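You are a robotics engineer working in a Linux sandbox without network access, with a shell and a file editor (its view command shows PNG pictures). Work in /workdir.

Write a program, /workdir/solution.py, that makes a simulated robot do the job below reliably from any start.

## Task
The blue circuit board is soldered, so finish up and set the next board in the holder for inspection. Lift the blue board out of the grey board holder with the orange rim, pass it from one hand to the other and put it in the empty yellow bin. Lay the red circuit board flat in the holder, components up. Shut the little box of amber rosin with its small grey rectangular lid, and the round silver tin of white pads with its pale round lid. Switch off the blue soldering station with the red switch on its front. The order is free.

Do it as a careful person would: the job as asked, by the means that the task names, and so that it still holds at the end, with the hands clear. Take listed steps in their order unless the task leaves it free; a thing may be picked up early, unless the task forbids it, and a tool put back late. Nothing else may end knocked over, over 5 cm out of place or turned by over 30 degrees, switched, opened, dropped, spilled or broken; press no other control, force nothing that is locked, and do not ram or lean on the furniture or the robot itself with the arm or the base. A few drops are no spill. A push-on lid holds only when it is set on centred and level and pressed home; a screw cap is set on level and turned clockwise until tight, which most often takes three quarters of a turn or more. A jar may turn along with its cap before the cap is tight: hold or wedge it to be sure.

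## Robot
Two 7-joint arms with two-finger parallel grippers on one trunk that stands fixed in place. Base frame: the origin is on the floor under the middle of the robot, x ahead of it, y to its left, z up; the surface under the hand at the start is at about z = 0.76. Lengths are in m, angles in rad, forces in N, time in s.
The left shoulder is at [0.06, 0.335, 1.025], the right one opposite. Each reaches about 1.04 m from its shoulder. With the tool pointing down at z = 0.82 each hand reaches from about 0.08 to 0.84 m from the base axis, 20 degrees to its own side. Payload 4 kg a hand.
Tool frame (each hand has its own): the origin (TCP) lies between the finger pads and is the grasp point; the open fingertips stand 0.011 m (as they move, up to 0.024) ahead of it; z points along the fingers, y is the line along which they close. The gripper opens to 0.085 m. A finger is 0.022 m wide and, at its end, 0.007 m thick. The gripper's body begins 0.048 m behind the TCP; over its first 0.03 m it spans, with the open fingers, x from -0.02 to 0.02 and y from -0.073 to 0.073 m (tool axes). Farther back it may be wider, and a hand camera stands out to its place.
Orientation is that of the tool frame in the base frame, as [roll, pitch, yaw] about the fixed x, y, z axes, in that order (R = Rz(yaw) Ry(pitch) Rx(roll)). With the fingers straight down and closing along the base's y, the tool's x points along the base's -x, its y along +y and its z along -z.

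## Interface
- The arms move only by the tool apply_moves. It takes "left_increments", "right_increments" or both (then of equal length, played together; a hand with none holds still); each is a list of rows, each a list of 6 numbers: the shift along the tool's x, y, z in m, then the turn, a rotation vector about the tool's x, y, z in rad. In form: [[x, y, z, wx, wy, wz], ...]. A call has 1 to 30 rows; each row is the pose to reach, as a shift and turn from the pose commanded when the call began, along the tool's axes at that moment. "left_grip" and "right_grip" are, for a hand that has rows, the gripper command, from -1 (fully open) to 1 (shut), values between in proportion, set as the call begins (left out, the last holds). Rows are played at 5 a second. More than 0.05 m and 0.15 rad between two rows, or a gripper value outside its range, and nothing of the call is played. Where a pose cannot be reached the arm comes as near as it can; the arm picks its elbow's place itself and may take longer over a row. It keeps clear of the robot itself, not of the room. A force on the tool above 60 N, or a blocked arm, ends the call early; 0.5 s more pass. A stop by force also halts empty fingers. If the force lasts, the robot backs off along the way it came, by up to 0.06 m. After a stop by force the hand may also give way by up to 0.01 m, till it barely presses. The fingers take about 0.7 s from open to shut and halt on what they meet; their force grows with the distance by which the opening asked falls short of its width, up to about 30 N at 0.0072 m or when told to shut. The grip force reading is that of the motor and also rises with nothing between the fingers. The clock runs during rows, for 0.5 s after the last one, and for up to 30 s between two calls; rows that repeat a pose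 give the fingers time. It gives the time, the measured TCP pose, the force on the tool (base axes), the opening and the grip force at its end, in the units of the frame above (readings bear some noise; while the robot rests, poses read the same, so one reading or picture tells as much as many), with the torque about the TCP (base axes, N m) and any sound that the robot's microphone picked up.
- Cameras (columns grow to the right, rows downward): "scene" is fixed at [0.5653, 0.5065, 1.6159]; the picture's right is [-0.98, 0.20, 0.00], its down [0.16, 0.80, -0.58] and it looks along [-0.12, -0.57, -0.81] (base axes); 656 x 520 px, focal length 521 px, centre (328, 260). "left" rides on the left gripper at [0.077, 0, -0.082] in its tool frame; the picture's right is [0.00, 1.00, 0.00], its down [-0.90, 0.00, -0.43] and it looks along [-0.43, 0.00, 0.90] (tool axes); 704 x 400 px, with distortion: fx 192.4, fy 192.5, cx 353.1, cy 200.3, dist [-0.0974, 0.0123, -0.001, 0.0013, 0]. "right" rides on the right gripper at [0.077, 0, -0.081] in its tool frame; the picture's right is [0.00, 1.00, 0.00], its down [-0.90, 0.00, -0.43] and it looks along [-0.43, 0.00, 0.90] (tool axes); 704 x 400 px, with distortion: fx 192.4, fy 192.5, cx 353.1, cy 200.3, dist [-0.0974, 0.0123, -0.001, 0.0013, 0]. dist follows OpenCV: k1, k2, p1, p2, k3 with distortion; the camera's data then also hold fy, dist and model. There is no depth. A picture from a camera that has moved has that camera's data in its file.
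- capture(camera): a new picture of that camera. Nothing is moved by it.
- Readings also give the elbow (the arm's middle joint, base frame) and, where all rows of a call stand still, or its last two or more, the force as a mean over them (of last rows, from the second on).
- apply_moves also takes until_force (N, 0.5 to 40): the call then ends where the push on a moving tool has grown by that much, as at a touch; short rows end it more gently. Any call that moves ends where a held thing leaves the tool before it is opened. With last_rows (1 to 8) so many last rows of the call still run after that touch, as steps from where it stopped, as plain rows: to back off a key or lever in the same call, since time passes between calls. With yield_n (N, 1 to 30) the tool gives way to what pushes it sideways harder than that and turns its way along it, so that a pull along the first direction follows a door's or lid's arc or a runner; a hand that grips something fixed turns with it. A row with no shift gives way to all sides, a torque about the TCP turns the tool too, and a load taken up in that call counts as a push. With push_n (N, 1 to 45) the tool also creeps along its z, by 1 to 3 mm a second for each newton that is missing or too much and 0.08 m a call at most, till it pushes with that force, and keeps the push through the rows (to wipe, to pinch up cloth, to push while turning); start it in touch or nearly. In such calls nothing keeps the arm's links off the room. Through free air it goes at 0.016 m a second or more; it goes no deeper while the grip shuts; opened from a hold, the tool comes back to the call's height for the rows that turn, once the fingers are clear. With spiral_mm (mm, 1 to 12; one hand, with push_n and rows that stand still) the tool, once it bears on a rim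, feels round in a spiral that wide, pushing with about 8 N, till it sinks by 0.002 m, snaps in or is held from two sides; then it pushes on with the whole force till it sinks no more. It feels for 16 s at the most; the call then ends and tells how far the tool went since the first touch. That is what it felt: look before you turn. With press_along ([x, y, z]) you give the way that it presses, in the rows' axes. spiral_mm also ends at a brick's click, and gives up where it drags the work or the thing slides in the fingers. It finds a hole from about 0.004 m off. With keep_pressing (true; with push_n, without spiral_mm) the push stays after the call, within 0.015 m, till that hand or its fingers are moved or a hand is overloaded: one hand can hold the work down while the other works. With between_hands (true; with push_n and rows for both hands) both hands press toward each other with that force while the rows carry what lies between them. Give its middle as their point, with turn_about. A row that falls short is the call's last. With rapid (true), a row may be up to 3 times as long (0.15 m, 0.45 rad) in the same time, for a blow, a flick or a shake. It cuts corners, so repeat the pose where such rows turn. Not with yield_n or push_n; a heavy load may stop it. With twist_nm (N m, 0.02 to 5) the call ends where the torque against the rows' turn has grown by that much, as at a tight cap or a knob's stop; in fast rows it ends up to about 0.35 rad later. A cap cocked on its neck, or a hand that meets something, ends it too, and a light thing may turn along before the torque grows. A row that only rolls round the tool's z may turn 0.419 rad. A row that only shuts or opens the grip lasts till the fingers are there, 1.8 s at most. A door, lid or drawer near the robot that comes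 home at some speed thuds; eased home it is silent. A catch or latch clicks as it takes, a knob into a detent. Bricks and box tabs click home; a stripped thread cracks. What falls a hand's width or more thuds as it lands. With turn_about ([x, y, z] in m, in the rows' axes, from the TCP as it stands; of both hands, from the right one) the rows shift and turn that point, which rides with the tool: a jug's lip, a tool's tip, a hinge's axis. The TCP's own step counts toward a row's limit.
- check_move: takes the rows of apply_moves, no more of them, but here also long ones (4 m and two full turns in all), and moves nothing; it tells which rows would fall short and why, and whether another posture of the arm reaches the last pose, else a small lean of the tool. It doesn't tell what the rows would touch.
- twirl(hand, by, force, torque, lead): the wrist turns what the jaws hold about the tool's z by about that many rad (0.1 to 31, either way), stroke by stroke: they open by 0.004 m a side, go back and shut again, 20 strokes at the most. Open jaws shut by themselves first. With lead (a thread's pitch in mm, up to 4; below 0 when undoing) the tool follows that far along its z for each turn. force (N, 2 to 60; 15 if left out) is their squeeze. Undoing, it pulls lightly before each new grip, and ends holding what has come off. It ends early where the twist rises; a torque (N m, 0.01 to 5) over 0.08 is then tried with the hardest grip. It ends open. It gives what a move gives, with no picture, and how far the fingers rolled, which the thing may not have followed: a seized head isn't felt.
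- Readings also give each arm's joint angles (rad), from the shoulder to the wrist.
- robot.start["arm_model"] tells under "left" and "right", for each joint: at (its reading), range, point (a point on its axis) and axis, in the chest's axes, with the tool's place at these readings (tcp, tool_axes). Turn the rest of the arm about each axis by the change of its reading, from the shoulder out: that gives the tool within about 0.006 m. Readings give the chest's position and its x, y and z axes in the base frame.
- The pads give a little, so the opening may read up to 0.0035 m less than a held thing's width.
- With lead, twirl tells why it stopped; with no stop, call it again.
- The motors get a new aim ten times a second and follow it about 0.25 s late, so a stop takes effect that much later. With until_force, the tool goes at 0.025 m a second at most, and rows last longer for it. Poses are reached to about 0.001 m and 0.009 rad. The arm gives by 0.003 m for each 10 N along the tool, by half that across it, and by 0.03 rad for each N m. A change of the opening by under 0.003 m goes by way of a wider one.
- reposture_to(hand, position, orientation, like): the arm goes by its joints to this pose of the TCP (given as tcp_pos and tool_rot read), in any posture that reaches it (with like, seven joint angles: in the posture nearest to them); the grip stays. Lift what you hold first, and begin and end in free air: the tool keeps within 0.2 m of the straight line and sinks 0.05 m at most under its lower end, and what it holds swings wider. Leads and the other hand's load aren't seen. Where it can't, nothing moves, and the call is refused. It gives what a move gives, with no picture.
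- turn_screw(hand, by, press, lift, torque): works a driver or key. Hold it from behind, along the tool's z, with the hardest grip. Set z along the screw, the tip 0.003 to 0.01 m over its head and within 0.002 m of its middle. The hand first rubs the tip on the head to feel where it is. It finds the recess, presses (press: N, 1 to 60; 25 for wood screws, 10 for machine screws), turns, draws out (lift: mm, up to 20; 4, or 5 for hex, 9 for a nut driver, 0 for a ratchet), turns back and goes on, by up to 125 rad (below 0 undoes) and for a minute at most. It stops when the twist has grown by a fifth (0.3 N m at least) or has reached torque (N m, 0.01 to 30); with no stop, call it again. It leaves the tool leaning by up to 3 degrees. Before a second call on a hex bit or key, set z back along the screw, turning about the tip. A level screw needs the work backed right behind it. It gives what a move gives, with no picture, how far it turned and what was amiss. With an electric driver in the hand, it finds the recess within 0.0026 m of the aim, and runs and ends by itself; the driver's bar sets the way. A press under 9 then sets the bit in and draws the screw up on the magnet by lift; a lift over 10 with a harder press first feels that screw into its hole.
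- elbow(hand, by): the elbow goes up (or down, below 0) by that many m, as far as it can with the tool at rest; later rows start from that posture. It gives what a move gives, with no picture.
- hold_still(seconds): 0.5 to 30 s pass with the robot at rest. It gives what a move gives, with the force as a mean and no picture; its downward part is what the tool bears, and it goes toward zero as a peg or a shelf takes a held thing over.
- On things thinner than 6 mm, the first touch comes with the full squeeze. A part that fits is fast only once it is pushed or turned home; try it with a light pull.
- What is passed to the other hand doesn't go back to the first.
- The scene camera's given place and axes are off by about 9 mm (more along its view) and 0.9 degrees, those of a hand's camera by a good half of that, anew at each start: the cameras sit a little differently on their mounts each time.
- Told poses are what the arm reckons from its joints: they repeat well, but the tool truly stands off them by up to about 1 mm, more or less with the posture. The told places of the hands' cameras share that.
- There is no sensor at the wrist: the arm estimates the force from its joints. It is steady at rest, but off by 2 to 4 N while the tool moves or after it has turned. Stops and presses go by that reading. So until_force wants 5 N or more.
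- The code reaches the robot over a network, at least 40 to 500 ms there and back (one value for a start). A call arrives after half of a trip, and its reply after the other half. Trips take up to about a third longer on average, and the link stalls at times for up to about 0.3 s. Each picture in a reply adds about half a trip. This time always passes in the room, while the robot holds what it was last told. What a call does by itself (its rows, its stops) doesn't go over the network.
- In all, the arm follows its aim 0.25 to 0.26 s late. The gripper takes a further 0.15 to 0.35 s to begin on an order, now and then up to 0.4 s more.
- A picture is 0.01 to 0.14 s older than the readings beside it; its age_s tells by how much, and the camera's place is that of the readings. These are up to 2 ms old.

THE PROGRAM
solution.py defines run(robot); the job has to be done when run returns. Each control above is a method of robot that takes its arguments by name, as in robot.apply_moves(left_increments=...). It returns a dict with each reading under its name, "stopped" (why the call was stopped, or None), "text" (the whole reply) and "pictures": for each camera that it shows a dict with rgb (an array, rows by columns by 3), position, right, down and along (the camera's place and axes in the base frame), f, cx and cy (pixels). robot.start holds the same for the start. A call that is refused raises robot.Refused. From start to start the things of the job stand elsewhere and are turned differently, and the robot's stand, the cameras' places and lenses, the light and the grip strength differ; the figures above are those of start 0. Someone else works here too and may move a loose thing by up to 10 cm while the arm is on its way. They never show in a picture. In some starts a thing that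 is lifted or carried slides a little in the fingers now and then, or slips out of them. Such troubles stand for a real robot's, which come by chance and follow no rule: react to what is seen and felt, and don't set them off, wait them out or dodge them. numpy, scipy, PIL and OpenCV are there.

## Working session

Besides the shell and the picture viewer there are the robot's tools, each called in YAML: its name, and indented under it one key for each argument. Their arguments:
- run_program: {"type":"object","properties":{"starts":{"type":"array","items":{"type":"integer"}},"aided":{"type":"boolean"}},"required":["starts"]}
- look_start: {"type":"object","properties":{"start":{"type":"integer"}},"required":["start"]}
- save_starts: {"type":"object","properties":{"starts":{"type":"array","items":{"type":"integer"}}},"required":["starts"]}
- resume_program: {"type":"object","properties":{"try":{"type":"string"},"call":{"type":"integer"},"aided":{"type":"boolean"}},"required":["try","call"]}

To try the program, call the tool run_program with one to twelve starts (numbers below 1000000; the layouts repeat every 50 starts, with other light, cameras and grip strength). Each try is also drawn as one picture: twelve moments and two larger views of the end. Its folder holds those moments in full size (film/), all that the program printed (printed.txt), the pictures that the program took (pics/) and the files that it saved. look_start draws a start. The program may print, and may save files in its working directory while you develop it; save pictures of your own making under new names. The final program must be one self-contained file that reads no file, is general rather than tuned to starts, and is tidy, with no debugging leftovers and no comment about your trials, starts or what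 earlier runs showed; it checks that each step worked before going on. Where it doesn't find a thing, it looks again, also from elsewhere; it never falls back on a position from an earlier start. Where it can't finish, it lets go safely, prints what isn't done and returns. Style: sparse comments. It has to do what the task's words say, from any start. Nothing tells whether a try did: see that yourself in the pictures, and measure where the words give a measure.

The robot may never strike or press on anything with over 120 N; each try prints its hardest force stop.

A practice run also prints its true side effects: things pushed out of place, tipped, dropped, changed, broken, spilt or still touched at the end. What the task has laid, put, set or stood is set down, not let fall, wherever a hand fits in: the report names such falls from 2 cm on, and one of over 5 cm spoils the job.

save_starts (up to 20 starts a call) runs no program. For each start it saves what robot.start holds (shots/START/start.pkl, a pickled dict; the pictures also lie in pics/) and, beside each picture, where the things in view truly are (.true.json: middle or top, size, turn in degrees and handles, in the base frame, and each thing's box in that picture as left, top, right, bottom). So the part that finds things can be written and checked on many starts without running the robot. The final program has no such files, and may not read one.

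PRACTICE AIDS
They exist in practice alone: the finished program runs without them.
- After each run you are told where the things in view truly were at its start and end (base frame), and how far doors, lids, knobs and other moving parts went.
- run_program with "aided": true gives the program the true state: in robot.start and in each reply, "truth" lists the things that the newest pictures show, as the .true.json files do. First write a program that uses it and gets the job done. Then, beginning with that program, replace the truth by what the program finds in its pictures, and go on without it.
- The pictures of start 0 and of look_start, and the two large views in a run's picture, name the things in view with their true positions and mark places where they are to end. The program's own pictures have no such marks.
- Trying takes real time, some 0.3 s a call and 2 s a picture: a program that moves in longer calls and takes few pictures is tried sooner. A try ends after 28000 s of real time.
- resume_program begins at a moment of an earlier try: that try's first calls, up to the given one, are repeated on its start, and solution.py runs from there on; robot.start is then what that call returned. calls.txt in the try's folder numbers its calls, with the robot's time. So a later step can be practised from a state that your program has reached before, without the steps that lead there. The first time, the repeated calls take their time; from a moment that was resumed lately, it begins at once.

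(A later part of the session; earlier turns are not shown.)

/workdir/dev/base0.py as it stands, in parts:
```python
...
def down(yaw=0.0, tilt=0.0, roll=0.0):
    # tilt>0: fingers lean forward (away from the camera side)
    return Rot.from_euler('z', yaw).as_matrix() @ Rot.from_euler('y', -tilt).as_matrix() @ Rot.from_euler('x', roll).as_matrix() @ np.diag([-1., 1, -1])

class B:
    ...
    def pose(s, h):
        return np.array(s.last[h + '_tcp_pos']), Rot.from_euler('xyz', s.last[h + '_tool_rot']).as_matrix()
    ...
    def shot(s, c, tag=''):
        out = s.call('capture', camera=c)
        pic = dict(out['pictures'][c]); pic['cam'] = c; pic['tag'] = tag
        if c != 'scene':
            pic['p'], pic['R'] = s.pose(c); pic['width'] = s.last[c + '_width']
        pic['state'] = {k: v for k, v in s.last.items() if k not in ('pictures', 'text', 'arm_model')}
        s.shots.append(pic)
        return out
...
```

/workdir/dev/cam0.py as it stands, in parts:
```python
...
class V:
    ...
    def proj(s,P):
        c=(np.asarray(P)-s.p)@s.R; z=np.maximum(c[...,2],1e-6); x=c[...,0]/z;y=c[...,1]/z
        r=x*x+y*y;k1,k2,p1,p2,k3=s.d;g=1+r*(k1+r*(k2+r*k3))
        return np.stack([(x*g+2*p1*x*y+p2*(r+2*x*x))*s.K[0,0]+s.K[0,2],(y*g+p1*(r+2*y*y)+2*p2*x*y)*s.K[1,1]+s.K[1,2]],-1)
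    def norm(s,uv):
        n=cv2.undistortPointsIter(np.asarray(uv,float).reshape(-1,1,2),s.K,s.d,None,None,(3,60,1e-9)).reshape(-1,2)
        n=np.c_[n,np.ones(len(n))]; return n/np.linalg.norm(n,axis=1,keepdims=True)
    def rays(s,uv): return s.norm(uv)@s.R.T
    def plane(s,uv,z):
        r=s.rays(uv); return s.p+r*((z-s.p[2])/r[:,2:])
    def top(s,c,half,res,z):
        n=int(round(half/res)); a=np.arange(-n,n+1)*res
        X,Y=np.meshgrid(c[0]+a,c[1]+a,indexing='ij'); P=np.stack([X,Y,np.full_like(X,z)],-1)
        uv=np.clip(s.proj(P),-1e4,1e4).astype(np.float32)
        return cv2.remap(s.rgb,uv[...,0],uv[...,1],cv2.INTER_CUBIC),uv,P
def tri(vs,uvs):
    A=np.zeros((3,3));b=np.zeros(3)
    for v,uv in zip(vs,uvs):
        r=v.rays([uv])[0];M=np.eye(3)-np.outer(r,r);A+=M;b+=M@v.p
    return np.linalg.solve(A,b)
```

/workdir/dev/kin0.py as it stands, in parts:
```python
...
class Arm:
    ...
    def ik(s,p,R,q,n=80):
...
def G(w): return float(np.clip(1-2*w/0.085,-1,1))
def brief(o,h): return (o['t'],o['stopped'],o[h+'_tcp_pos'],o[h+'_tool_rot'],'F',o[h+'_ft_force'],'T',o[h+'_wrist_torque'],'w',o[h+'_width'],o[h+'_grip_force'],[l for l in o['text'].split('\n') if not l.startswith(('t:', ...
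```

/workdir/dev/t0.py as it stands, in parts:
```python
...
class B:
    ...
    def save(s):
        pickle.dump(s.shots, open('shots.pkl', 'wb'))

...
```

View /workdir/v/a.png

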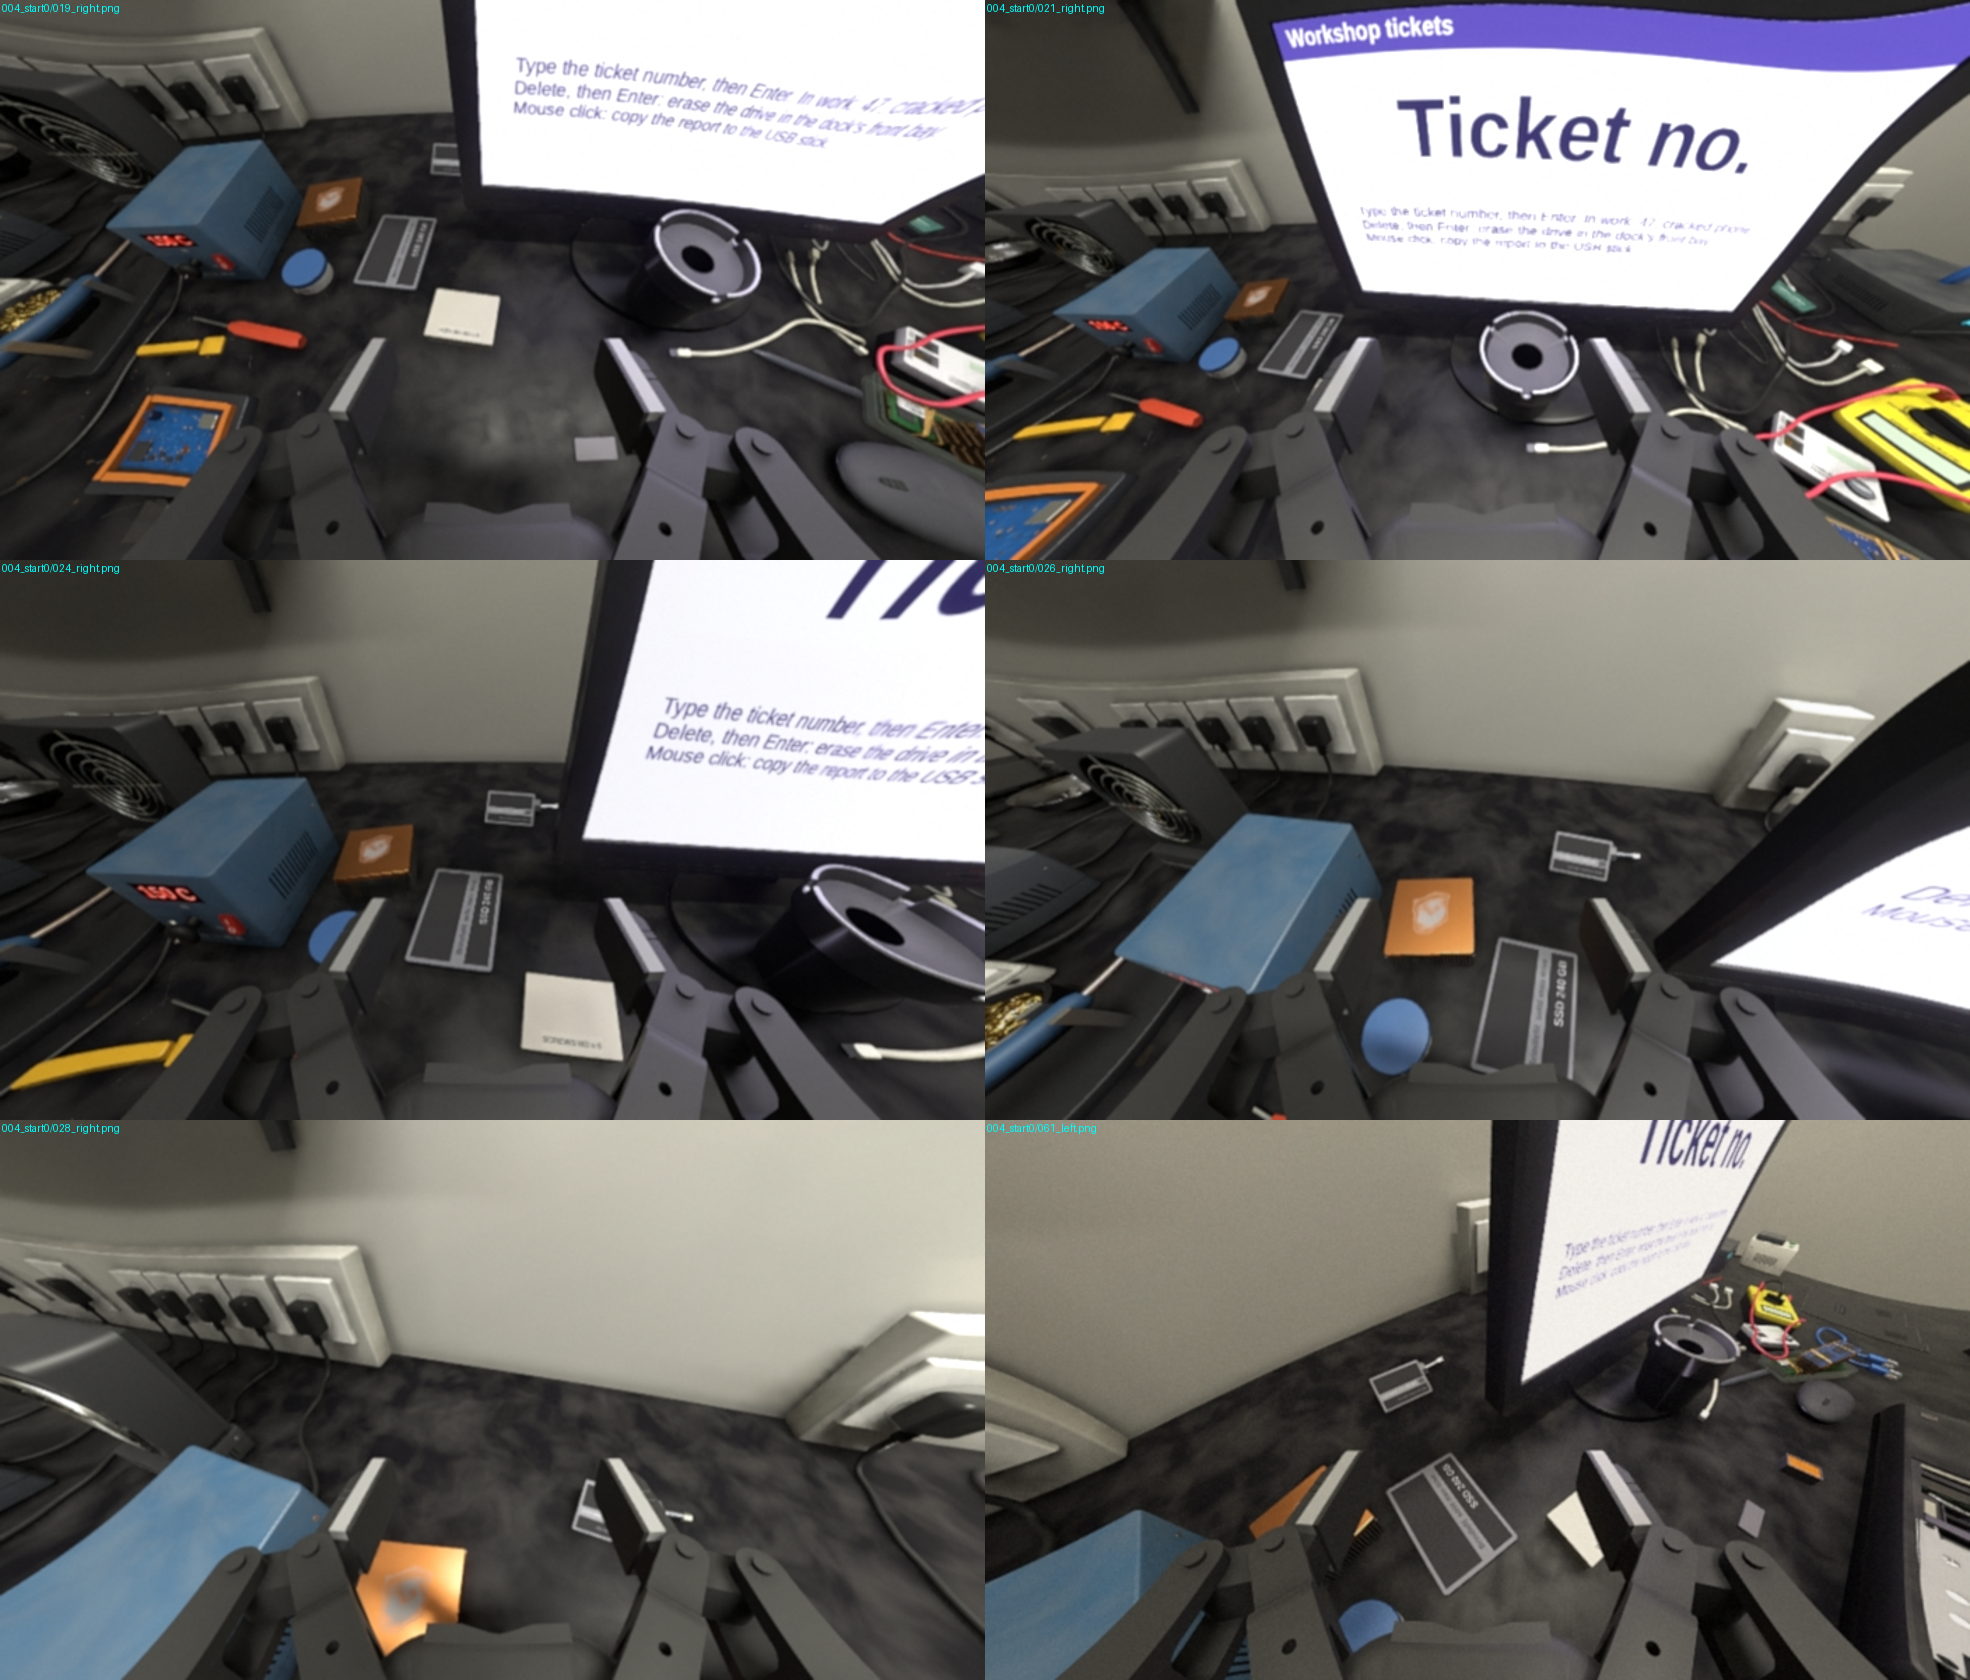

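```bash
cd /workdir; cat > dev/m1.py <<'E'
import sys; sys.path[:0]=['dev','.']
from cam0 import *
from PIL import Image
fix={'left':np.array([2.24,1.92,8.52,-3.26,2.69,1.25])/1000,'right':np.array([-0.25,-2.23,5.34,-5.86,-2.8,-0.04])/1000}
S=pickle.load(open('runs/004_start0/shots.pkl','rb'));S3=pickle.load(open('runs/003_start0/shots.pkl','rb'))
Rr=[V(s,fix['right']) for s in S if s['cam']=='right'];L=[V(s,fix['left']) for s in S if s['cam']=='left']
R3=[V(s,fix['right']) for s in S3 if s['cam']=='right'];L3=[V(s,fix['left']) for s in S3 if s['cam']=='left']
vs=[Rr[6],Rr[7],Rr[8],Rr[9],Rr[10],L[9]]
def T(n,*pts):
    v=[vs[int(x//985)+2*int(y//560)] for x,y in pts]; u=[((x%985)/1.4-.14,(y%560)/1.4-.14) for x,y in pts]
    P=tri(v,u); print(n,P.round(4),[(a.proj(P)-b).round(1).tolist() for a,b in zip(v,u)])
def Pl(n,z,*pts):
    print(n,[vs[int(x//985)+2*int(y//560)].plane([((x%985)/1.4,(y%560)/1.4)],z)[0,:2].round(3).tolist() for x,y in pts])
def grid(im,res,step=0.01):
    im=im.copy();n=im.shape[0]//2;k=int(round(step/res))
    for i in range(n%k,im.shape[0],k):
        im[i,::4]=(0,255,0) if i!=n else (255,0,255); im[::4,i]=(0,255,0) if i!=n else (255,0,255)
    return im
if __name__=='__main__':
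    T('screen bl',(482,184),(1363,291),(583,838),(1711,965),(1521,1381))
    T('screen br',(882,223),(1731,311),(1706,1272))
    T('frame bl',(464,208),(1354,304),(555,872),(1655,946),(1503,1414))
    T('ashtray hole',(698,260),(1526,355),(875,925),(1668,1340))
    T('ashtray front notch',(718,297),(1527,393))
    T('ashtray left notch',(657,228),(1490,325),(806,886))
    T('carton far left',(436,288),(526,972),(1547,1512))
    T('station top fr',(211,229),(1139,316),(213,877))
    T('station top br',(269,140),(1212,247),(305,778),(1352,823),(192,1445),(1136,1511))
    T('station top fl',(108,226),(1056,316),(90,871),(1118,953))
    T('heatsink far right',(362,178),(412,825),(1472,877),(465,1543),(1326,1466))
    T('thing far left',(432,143),(485,790),(1554,832),(1370,1377))
    T('ssd far right',(436,218),(502,873),(1578,953),(1449,1454))
    T('paste',(305,270),(1220,356),(1395,1036))
    Pl('foot',0.768,(572,255),(590,222),(600,297),(650,325),(700,328),(1451,365),(1480,410),(1540,421),(1590,412))
    Pl('ssd',0.767,(436,218),(388,215),(355,287),(417,290))
    Pl('thing',0.768,(1554,832),(1613,840),(1607,880),(1549,872),(1640,856))
    Pl('heatsink',0.785,(1398,880),(1472,877),(1474,953),(1385,954))
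    v=vs[1]; 
    for x,y in((1273,23),(1283,61),(1236,0)):
        r=v.rays([((x-985)/1.4,y/1.4)])[0]; print(v.p+r*(0.806-v.p[0])/r[0])
    v=vs[5]
    for x,y in((1485,1400),(1503,1414)):
        r=v.rays([((x-985)/1.4,(y-1120)/1.4)])[0]; print(v.p+r*(-0.17-v.p[1])/r[1])
    res=0.0002
    ims=[grid(L3[1].top((0.58,0.07),0.06,res,z)[0],res) for z in (0.7757,0.779,0.7847)]+[grid(L3[10].top((0.366,-0.043),0.06,res,z)[0],res) for z in (0.7616,0.7707)]+[grid(L3[7].top((0.448,0.087),0.06,res,0.782)[0],res)]
    Image.fromarray(np.vstack([np.hstack(ims[:3]),np.hstack(ims[3:])])).save('v/a.png')
E
python3 dev/m1.py
```

```text
screen bl [ 0.8029 -0.1881  0.8405] [[0.4, 0.1], [-0.3, -0.4], [0.1, 0.0], [0.3, -1.4], [0.5, 1.4]]
screen br [ 0.7648 -0.5862  0.8482] [[2.2, -1.5], [-0.1, -1.3], [0.0, 2.0]]
frame bl [ 0.8092 -0.1696  0.8095] [[1.4, -2.6], [2.2, 0.9], [-2.0, -8.3], [0.0, 15.4], [-3.2, 0.3]]
ashtray hole [ 0.7289 -0.3675  0.8336] [[-2.5, -3.8], [3.6, -2.5], [-14.0, -5.1], [9.1, 4.3]]
ashtray front notch [ 0.6809 -0.3562  0.8494] [[-0.0, -0.4], [0.0, 0.4]]
ashtray left notch [ 0.7464 -0.3305  0.848 ] [[-1.1, -1.4], [0.5, 1.3], [0.9, -0.1]]
carton far left [ 0.7269 -0.1436  0.7798] [[0.3, -0.4], [0.3, -0.6], [0.2, 1.3]]
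station top fr [0.7519 0.0698 0.844 ] [[-4.5, -1.7], [0.7, 0.4], [4.4, 1.7]]
station top br [0.8609 0.0568 0.8717] [[-11.5, -6.2], [-7.9, -3.1], [-3.8, -7.3], [-3.6, -1.8], [63.6, 37.4], [-6.2, -5.8]]
station top fl [0.7465 0.1709 0.8524] [[0.7, 1.1], [-0.5, -1.7], [-0.2, 1.1], [0.6, 0.1]]
heatsink far right [ 0.8839 -0.0278  0.7877] [[0.5, 0.0], [0.8, 0.3], [-0.3, 0.2], [-0.1, 1.4], [-2.1, -0.5]]
thing far left [ 0.9517 -0.1092  0.7935] [[-0.7, -0.4], [1.3, -0.1], [1.3, -0.3], [-1.2, 1.8]]
ssd far right [ 0.8314 -0.1275  0.7669] [[-0.1, 0.0], [-0.2, 0.6], [-1.1, 0.1], [0.6, -1.5]]
paste [0.7492 0.0052 0.7759] [[-0.2, -0.1], [-0.0, 0.2], [0.3, -0.2]]
foot [[0.776, -0.285], [0.826, -0.315], [0.723, -0.306], [0.693, -0.351], [0.689, -0.402], [0.754, -0.287], [0.702, -0.321], [0.69, -0.38], [0.698, -0.433]]
ssd [[0.831, -0.128], [0.837, -0.067], [0.733, -0.054], [0.731, -0.121]]
thing [[0.977, -0.114], [0.973, -0.184], [0.913, -0.167], [0.915, -0.106], [0.952, -0.212]]
heatsink [[0.872, 0.042], [0.886, -0.028], [0.814, -0.041], [0.802, 0.029]]
[ 0.806      -0.18795834  1.07156508]
[ 0.806      -0.18679263  1.05053515]
[ 0.806      -0.16826308  1.0846974 ]
[ 0.82699245 -0.17        0.81375786]
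[ 0.80422107 -0.17        0.81378967]
```

View /workdir/v/a.png

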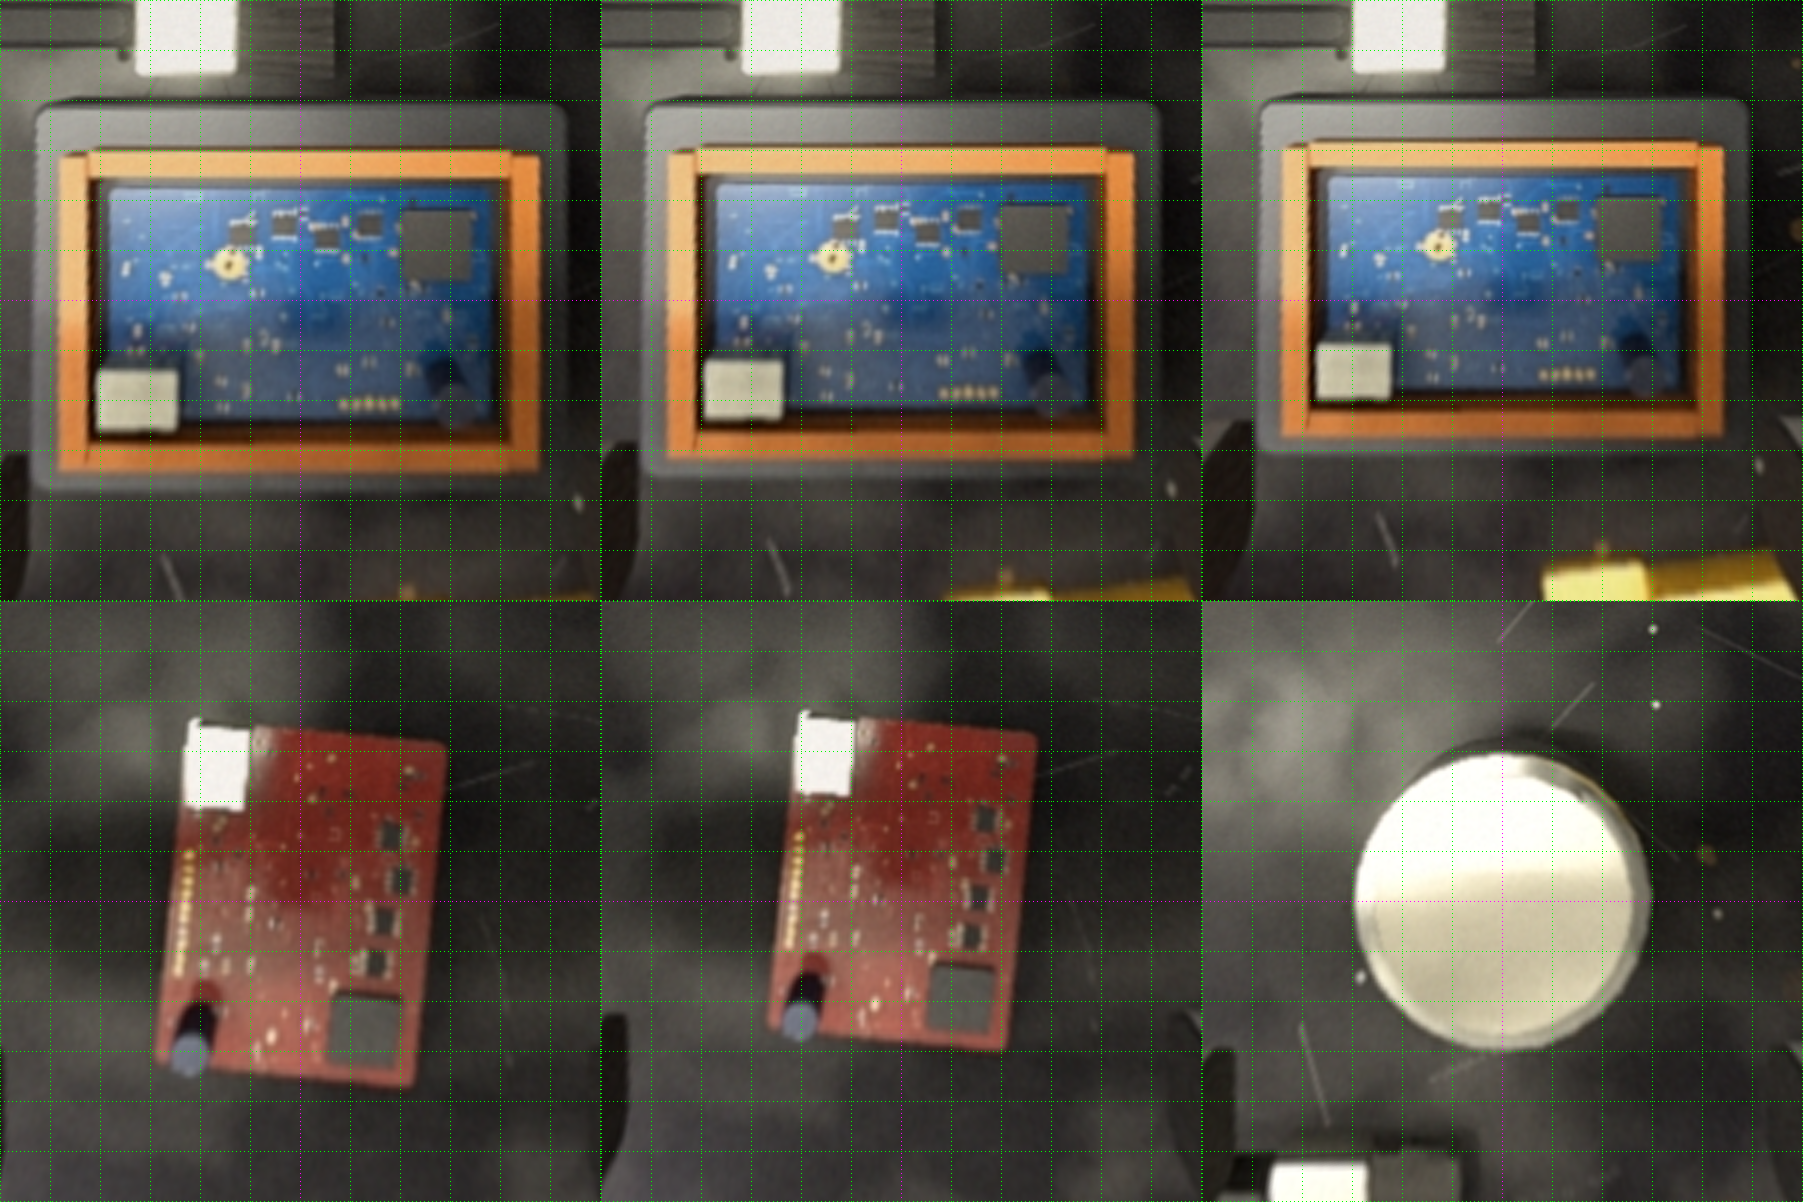

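```bash
cd /workdir; cat > dev/x0.py <<'E'

def tip(w): return 0.0111+0.955*(np.sqrt(0.0571**2-(w/2-0.0049)**2)-0.043)
def Rz(a): return Rot.from_euler('z',a).as_matrix()
class X(B):
    def __init__(s,robot):
        B.__init__(s,robot); s.T={}
        s.A={h:Arm(robot.start['arm_model'][h],robot.start['chest position']) for h in ('left','right')}
        s.note(robot.start)
    def note(s,o):
        for t in o.get('truth') or []: s.T[t['name']]=t
    def call(s,name,**k):
        o=B.call(s,name,**k); s.note(o); return o
    def tr(s,n):
        t=s.T[n]; print('   TRUE',n,{k:v for k,v in t.items() if k in('centre','yaw','tilt','foot_top_z','now')}); return np.array(t['centre']),np.radians(t.get('yaw',0))
    def jump(s,h,p,R):
        q,e=s.A[h].ik(np.array(p),R,s.last[h+'_joint angles'])
        if e>1e-3:
            q,e=s.A[h].ik(np.array(p),R,[0.3,.6,0,1.5,0,1,0])
        o=s.call('reposture_to',hand=h,position=list(map(float,p)),orientation=Rot.from_matrix(R).as_euler('xyz').tolist(),like=q.tolist())
        print('jump',round(e,4),q.round(2),brief(o,h))
    def go(s,h,p,R,grip=None,step=0.02,turn=0.12,hold=0,**k):
        p0,R0=s.pose(h); p=np.array(p)
        d=R0.T@(p-p0); w=Rot.from_matrix(R0.T@R).as_rotvec()
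        n=min(30-hold,int(max(1,np.ceil(np.linalg.norm(d)/step),np.ceil(np.linalg.norm(w)/turn))))
        rows=[[*(d*min(i/n,1)),*(w*min(i/n,1))] for i in range(1,n+hold+1)]
        a={h+'_increments':np.array(rows).tolist(),**k}
        if grip is not None: a[h+'_grip']=grip
        o=s.call('apply_moves',**a); p1,R1=s.pose(h)
        print(h[0],'e',((p1-p)*1000).round(1),(Rot.from_matrix(R1.T@R).as_rotvec()*1000).round(0),brief(o,h)[2:])
        return o
    def fine(s,h,p,R,n=2,**k):
        for i in range(n): s.go(h,p,R,hold=2,**k)
    def grip(s,h,g,n=4):
        o=s.call('apply_moves',**{h+'_increments':[[0]*6]*n,h+'_grip':g}); print('grip',brief(o,h)); return o
Z=np.array([0,0,1.])
E
cat dev/base0.py dev/kin0.py dev/x0.py > solution.py; cat >> solution.py <<'E'
def run(robot):
    b=X(robot)
    try:
        b.jump('left',(0.35,0.45,1.0),down(1.2))
        h='right'
        c,y=b.tr('blue power board'); capb=np.array([-0.029,0.015,0]); cap=c+Rz(y)@capb
        R=down(y+np.arctan2(-0.015,0.029)+np.pi/2)
        cap[2]=0.7805+tip(0.007)
        b.jump(h,cap+0.06*Z,R); b.go(h,cap+0.02*Z,R,grip=G(0.018)); b.fine(h,cap+0.008*Z,R,4); b.shot(h)
        b.go(h,cap,R,step=0.002,until_force=5); b.grip(h,1); b.shot(h)
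        b.go(h,cap+0.03*Z,R,step=0.004); b.shot(h); b.tr('blue power board')
        # board pose in tool
        Rb=R.T@Rz(y); pb=R.T@(np.array([c[0],c[1],0.775])-cap)
        b.go(h,cap+0.06*Z,R)
        RB=Rz(np.pi/2); PB=np.array([0.45,-0.02,0.84])
        R2=RB@Rb.T; p2=PB-R2@pb
        b.go(h,(p2+cap+0.06*Z)/2,Rz(-np.pi/2)@R); b.go(h,p2,R2); b.shot(h); b.tr('blue power board')
        h='left'; RL=down(np.pi/2,-0.87); g=PB+RB@[0.02,0,0]-RL[:,2]*0.008
        b.jump(h,g-RL[:,2]*0.1,RL); b.go(h,g-RL[:,2]*0.05,RL,grip=G(0.066)); b.shot(h); b.shot('scene')
        b.go(h,g,RL,step=0.005,until_force=6); b.shot(h); b.shot('right'); b.shot('scene'); b.grip(h,1); b.tr('blue power board')
        b.grip('right',G(0.018)); b.go('right',p2+0.02*Z,R2);b.go('right',p2+[0,-0.2,0.08],R2); b.shot(h); b.tr('blue power board')
        c,y=b.tr('yellow parts bin'); RL=down(np.pi/2,-0.42); p=c+[0,0.025,0]; p[2]=0.9
        b.go(h,g+0.05*Z,RL); b.go(h,p,RL); b.shot(h); b.go(h,p-0.06*Z,RL); b.go(h,p-0.12*Z,RL,step=0.002,until_force=5); b.shot(h); b.tr('blue power board')
        b.grip(h,G(0.06)); b.go(h,p,RL); b.shot(h); b.tr('blue power board')
        # tin lid
        c,y=b.tr('alcohol tin lid'); R=down(1.0); c[2]=0.76+tip(0.072)
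        b.go(h,c+0.1*Z,R,grip=G(0.072)); b.fine(h,c+0.006*Z,R); b.go(h,c-0.004*Z,R,step=0.001,until_force=5)
        p,_=b.pose(h); b.go(h,p+Z*(tip(0.063)-tip(0.072)),R); b.grip(h,1); p,_=b.pose(h)
        b.go(h,p+0.035*Z,R,step=0.005); b.shot(h); l,_=b.tr('alcohol tin lid'); t,_=b.tr('alcohol pad tin')
        p,_=b.pose(h); p[:2]+=t[:2]-l[:2]; b.fine(h,p,R); b.shot(h)
        b.go(h,p-0.025*Z,R,step=0.001,until_force=5); b.shot(h); b.tr('alcohol tin lid')
        o=b.call('apply_moves',left_increments=[[0]*6]*8,push_n=15); print(brief(o,h)); b.shot(h); b.tr('alcohol tin lid')
        b.grip(h,G(0.075)); b.go(h,p+0.02*Z,R); b.shot(h); b.tr('alcohol tin lid'); b.grip(h,1)
        b.go(h,p,R); b.go(h,p-0.02*Z,R,step=0.001,until_force=5)
        for f in (10,20,35):
            o=b.call('apply_moves',left_increments=[[0]*6]*8,push_n=f); print(brief(o,h))
        b.go(h,p+0.03*Z,R); b.shot(h); b.tr('alcohol tin lid'); b.tr('alcohol pad tin')
        # red board
        c,y=b.tr('salvaged circuit board'); capb=np.array([-0.0255,0.018,0]); cap=c+Rz(y)@capb
        R=down(y+np.arctan2(-0.018,0.0255)-np.pi/2); cap[2]=0.7665+tip(0.007)
        b.go(h,cap+0.06*Z,R,grip=G(0.018)); b.fine(h,cap+0.008*Z,R); b.go(h,cap,R,step=0.002,until_force=5); b.grip(h,1)
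        b.go(h,cap+0.045*Z,R,step=0.004); b.shot(h); b.tr('salvaged circuit board')
        Rb=R.T@Rz(y); pb=R.T@(np.array([c[0],c[1],0.76])-cap)
        RB=Rz(-np.pi/2); PB=np.array([0.58,0.07,0.774]); R2=RB@Rb.T; p2=PB-R2@pb
        b.go(h,p2+0.03*Z,R2); b.fine(h,p2+0.009*Z,R2); b.shot(h); b.tr('salvaged circuit board')
        b.go(h,p2-0.003*Z,R2,step=0.001,until_force=5); b.shot(h); b.tr('salvaged circuit board')
        b.grip(h,G(0.018)); b.go(h,p2+0.03*Z,R2); b.shot(h); b.tr('salvaged circuit board'); b.tr('board holder')
        # rosin
        h='right'; c,y=b.tr('rosin box lid'); R=down(y); c[2]=0.76+tip(0.026)
        b.go(h,c+0.08*Z,R,grip=G(0.026)); b.fine(h,c+0.007*Z,R); b.go(h,c-0.004*Z,R,step=0.001,until_force=5)
        p,_=b.pose(h); b.go(h,p+Z*0.0012,R); b.grip(h,1); p,_=b.pose(h)
        b.go(h,p+0.025*Z,R,step=0.005); b.shot(h); l,_=b.tr('rosin box lid'); t,y=b.tr('rosin box')
        R=down(y-np.pi); p=np.array([t[0],t[1],p[2]+0.018]); b.fine(h,p,R,3); b.shot(h)
        b.go(h,p-0.015*Z,R,step=0.001,until_force=5); b.shot(h); b.tr('rosin box lid')
        o=b.call('apply_moves',right_increments=[[0]*6]*8,push_n=12); print(brief(o,h)); b.shot(h); b.tr('rosin box lid')
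        b.go(h,p+0.01*Z,R,step=0.002); b.shot(h); b.tr('rosin box lid'); b.tr('rosin box')
        b.go(h,p-0.015*Z,R,step=0.001,until_force=5); b.grip(h,G(0.03))
        b.go(h,p-0.016*Z,R,step=0.002); b.grip(h,1); b.go(h,p,R); p=p+[0.03,0.15,0]; R=down(-1.57); b.go(h,p,R)
        b.go(h,p-0.02*Z,R,step=0.001,until_force=5); b.grip(h,G(0.03)); b.go(h,p+0.03*Z,R); b.shot(h); b.tr('rosin box lid'); b.tr('rosin box')
        # switch
        h='left'; c,_=b.tr('soldering station switch'); R=down(np.pi,-1.1)
        p=c+[-0.002,0,-0.006]-R[:,2]*tip(0)-R[:,0]*0.011
        b.go(h,p2+0.08*Z,R2,grip=1); b.jump(h,p+[-0.06,0,0.05],R); b.fine(h,p+[-0.015,0,0],R); b.shot(h)
        b.go(h,p+[0.01,0,0],R,step=0.001,until_force=8); b.go(h,p+[-0.04,0,0.02],R,grip=-1); b.shot(h); b.tr('soldering station switch')
    finally:
        b.save()
E
```

```text
(no output)
```

run_program:
  starts: [0]
  aided: true

```text
start 0: the program ran to its end; ended at 189 s after 117 calls; force stops 0; side effects: stock board doesn't lie flat; picture: runs/005_start0/film.png
truly, at the start (base frame, m): blue power board middle [0.58, 0.07, 0.779], turned -90.0 degrees; yellow parts bin middle [0.324, 0.282, 0.79], turned 0.0 degrees; salvaged circuit board middle [0.366, -0.043, 0.765], turned 174.0 degrees; board holder bed top [0.58, 0.07, 0.774], turned -90.0 degrees; rosin box middle [0.562, -0.375, 0.766], turned 11.0 degrees; alcohol pad tin middle [0.448, 0.087, 0.771], turned 40.0 degrees; soldering station switch middle [0.743, 0.084, 0.803], turned to 12.0 degrees (shut -12.0, open 12.0); laptop fan wheel middle [0.349, -0.254, 0.785], turned to 0.0 degrees (shut 0.0, open 360.0); battery lock slider middle [0.309, -0.231, 0.791], slid to 0.0 (shut 0.0, open 0.003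); card reader middle [0.526, -0.19, 0.764], turned 77.0 degrees; drive caddy middle [0.466, -0.294, 0.785], turned -96.0 degrees; dust brush middle [0.524, 0.008, 0.765], turned 90.0 degrees; alcohol tin lid middle [0.32, 0.07, 0.761], turned -90.0 degrees; board holder middle [0.58, 0.07, 0.77], turned -90.0 degrees; rosin box lid middle [0.59, -0.28, 0.762], turned -90.0 degrees; iron cord middle [0.62, 0.195, 0.771]
truly, at the end (base frame, m): blue power board middle [0.324, 0.287, 0.769], turned 90.0 degrees; yellow parts bin middle [0.324, 0.282, 0.79], turned 0.0 degrees; salvaged circuit board middle [0.588, 0.069, 0.782], turned -90.0 degrees; rosin box middle [0.592, -0.227, 0.766], turned 90.0 degrees; alcohol pad tin middle [0.448, 0.086, 0.771], turned 41.0 degrees; soldering station switch middle [0.743, 0.084, 0.801], turned to -12.0 degrees (shut -12.0, open 12.0); rosin box lid middle [0.592, -0.227, 0.775], turned -90.0 degrees; cross screwdriver middle [0.686, 0.061, 0.768], turned 85.0 degrees; iron heat dial middle [0.733, 0.124, 0.8], turned to -120.0 degrees (shut -120.0, open 120.0); paste spreader middle [0.66, 0.13, 0.764], turned -82.0 degrees; card reader middle [0.526, -0.19, 0.764], turned 77.0 degrees; board holder middle [0.58, 0.07, 0.77], turned -90.0 degrees; paste pot lid middle [0.75, 0.005, 0.78], turned -90.0 degrees; thermal paste pot middle [0.75, 0.005, 0.769], turned -90.0 degrees; iron cord middle [0.62, 0.195, 0.771]; screw carton lid middle [0.699, -0.17, 0.777], turned -98.0 degrees
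truly, parts that move: soldering station switch turns from -12 (shut) to 12 (open) degrees: 12 at the start, -12 to 12 on the way, -12 at the end; laptop fan wheel turns from 0 (shut) to 360 (open) degrees: 0 at the start, 0 to 0 on the way, 0 at the end; battery lock slider slides from 0 (shut) to 3 (open) mm: 0 at the start, 0 to 0 on the way, 0 at the end; pad plus key slides from 0 (shut) to 3 (open) mm: -0 at the start, -0 to -0 on the way, -0 at the end; pad enter key slides from 0 (shut) to 3 (open) mm: -0 at the start, -0 to -0 on the way, -0 at the end; pad minus key slides from 0 (shut) to 3 (open) mm: -0 at the start, -0 to -0 on the way, -0 at the end; pad six key slides from 0 (shut) to 3 (open) mm: -0 at the start, -0 to -0 on the way, -0 at the end; pad three key slides from 0 (shut) to 3 (open) mm: -0 at the start, -0 to -0 on the way, -0 at the end
, 'w', 0.0167, 29.8, [])
r e [-0.4  0.   0.3] [-4.  0.  0.] ([0.5616, -0.375, 0.8032], [-3.138, 0.0, 0.192], 'F', [-0.4, -1.9, 0.0], 'T', [0.27, -0.04, 0.02], 'w', 0.0167, 30.2, [])
r e [-0.2  0.6 -0.7] [6. 7. 4.] ([0.5918, -0.2244, 0.8022], [3.136, 0.007, 1.576], 'F', [-3.1, -2.8, -0.3], 'T', [0.47, -0.59, 0.08], 'w', 0.0167, 29.6, [])
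r e [ 0.5 -0.3  3.4] [-2. -4.  2.] ([0.5925, -0.2253, 0.7863], [-3.14, -0.004, 1.574], 'F', [1.4, -0.4, -0.3], 'T', [0.02, 0.28, 0.14], 'w', 0.0167, 30.4, ['heard: pop', "stopped in row 20 (right hand): the force on the tool changed by as much as was asked; the commanded pose now lies on the row's line, as far along as the tool got"])
grip (168.9, None, [0.5925, -0.2253, 0.7864], [-3.14, -0.003, 1.572], 'F', [1.8, 0.2, -0.9], 'T', [-0.03, 0.32, 0.09], 'w', 0.0301, 0.1, ['heard: snap'])
r e [-0.9  0.3  0.2] [-2. -4.  2.] ([0.5911, -0.2247, 0.8331], [-3.14, -0.004, 1.574], 'F', [2.1, -0.9, -1.5], 'T', [0.02, 0.38, 0.01], 'w', 0.0301, 0.0, [])
   TRUE rosin box lid {'centre': [0.592, -0.227, 0.775], 'yaw': -90.0, 'tilt': 0, 'foot_top_z': [0.773, 0.777]}
   TRUE rosin box {'centre': [0.592, -0.227, 0.766], 'yaw': 90.0, 'tilt': 0, 'foot_top_z': [0.76, 0.773]}
   TRUE soldering station switch {'centre': [0.743, 0.084, 0.803], 'now': 12.0}
l e [0.  0.3 0.2] [ 0. -3. -1.] ([0.598, 0.0958, 0.8852], [-3.142, -0.003, -0.616], 'F', [-0.1, -1.0, 0.0], 'T', [0.09, -0.08, -0.13], 'w', 0.0, 21.6, [])
jump 0.0 [ 0.65  0.88  0.    2.01 -0.76 -0.91  0.19] (178.6, None, [0.6541, 0.0839, 0.8483], [3.14, -1.101, 0.002], 'F', [-0.8, -1.4, -1.6], 'T', [0.27, -0.02, 0.13], 'w', 0.0, 21.4, [])
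l e [0.3 0.1 0.7] [1. 4. 0.] ([0.6996, 0.0841, 0.7989], [3.14, -1.096, 0.001], 'F', [-0.4, -1.2, 0.1], 'T', [0.33, -0.02, 0.3], 'w', 0.0, 21.0, [])
l e [0.1 0.  0.4] [1. 6. 0.] ([0.6994, 0.084, 0.7986], [3.141, -1.094, 0.0], 'F', [0.0, -1.2, 1.8], 'T', [0.35, 0.14, 0.23], 'w', 0.0, 21.5, [])
l e [-9.1 -0.4 -0.3] [ 1.  8. -0.] ([0.7152, 0.0836, 0.7979], [-3.142, -1.092, -0.001], 'F', [-0.7, 0.3, 2.1], 'T', [-0.03, 0.14, 0.04], 'w', 0.0, 19.6, ['heard: click', "stopped in row 22 (left hand): the force on the tool changed by as much as was asked; the commanded pose now lies on the row's line, as far along as the tool got"])
l e [-0.5  0.1 -1. ] [  1. -15.  -0.] ([0.6738, 0.0841, 0.8172], [3.141, -1.115, -0.001], 'F', [0.4, -1.0, 0.0], 'T', [0.05, -0.15, -0.07], 'w', 0.0853, 0.1, [])
   TRUE soldering station switch {'centre': [0.743, 0.084, 0.801], 'now': -12.0}
```

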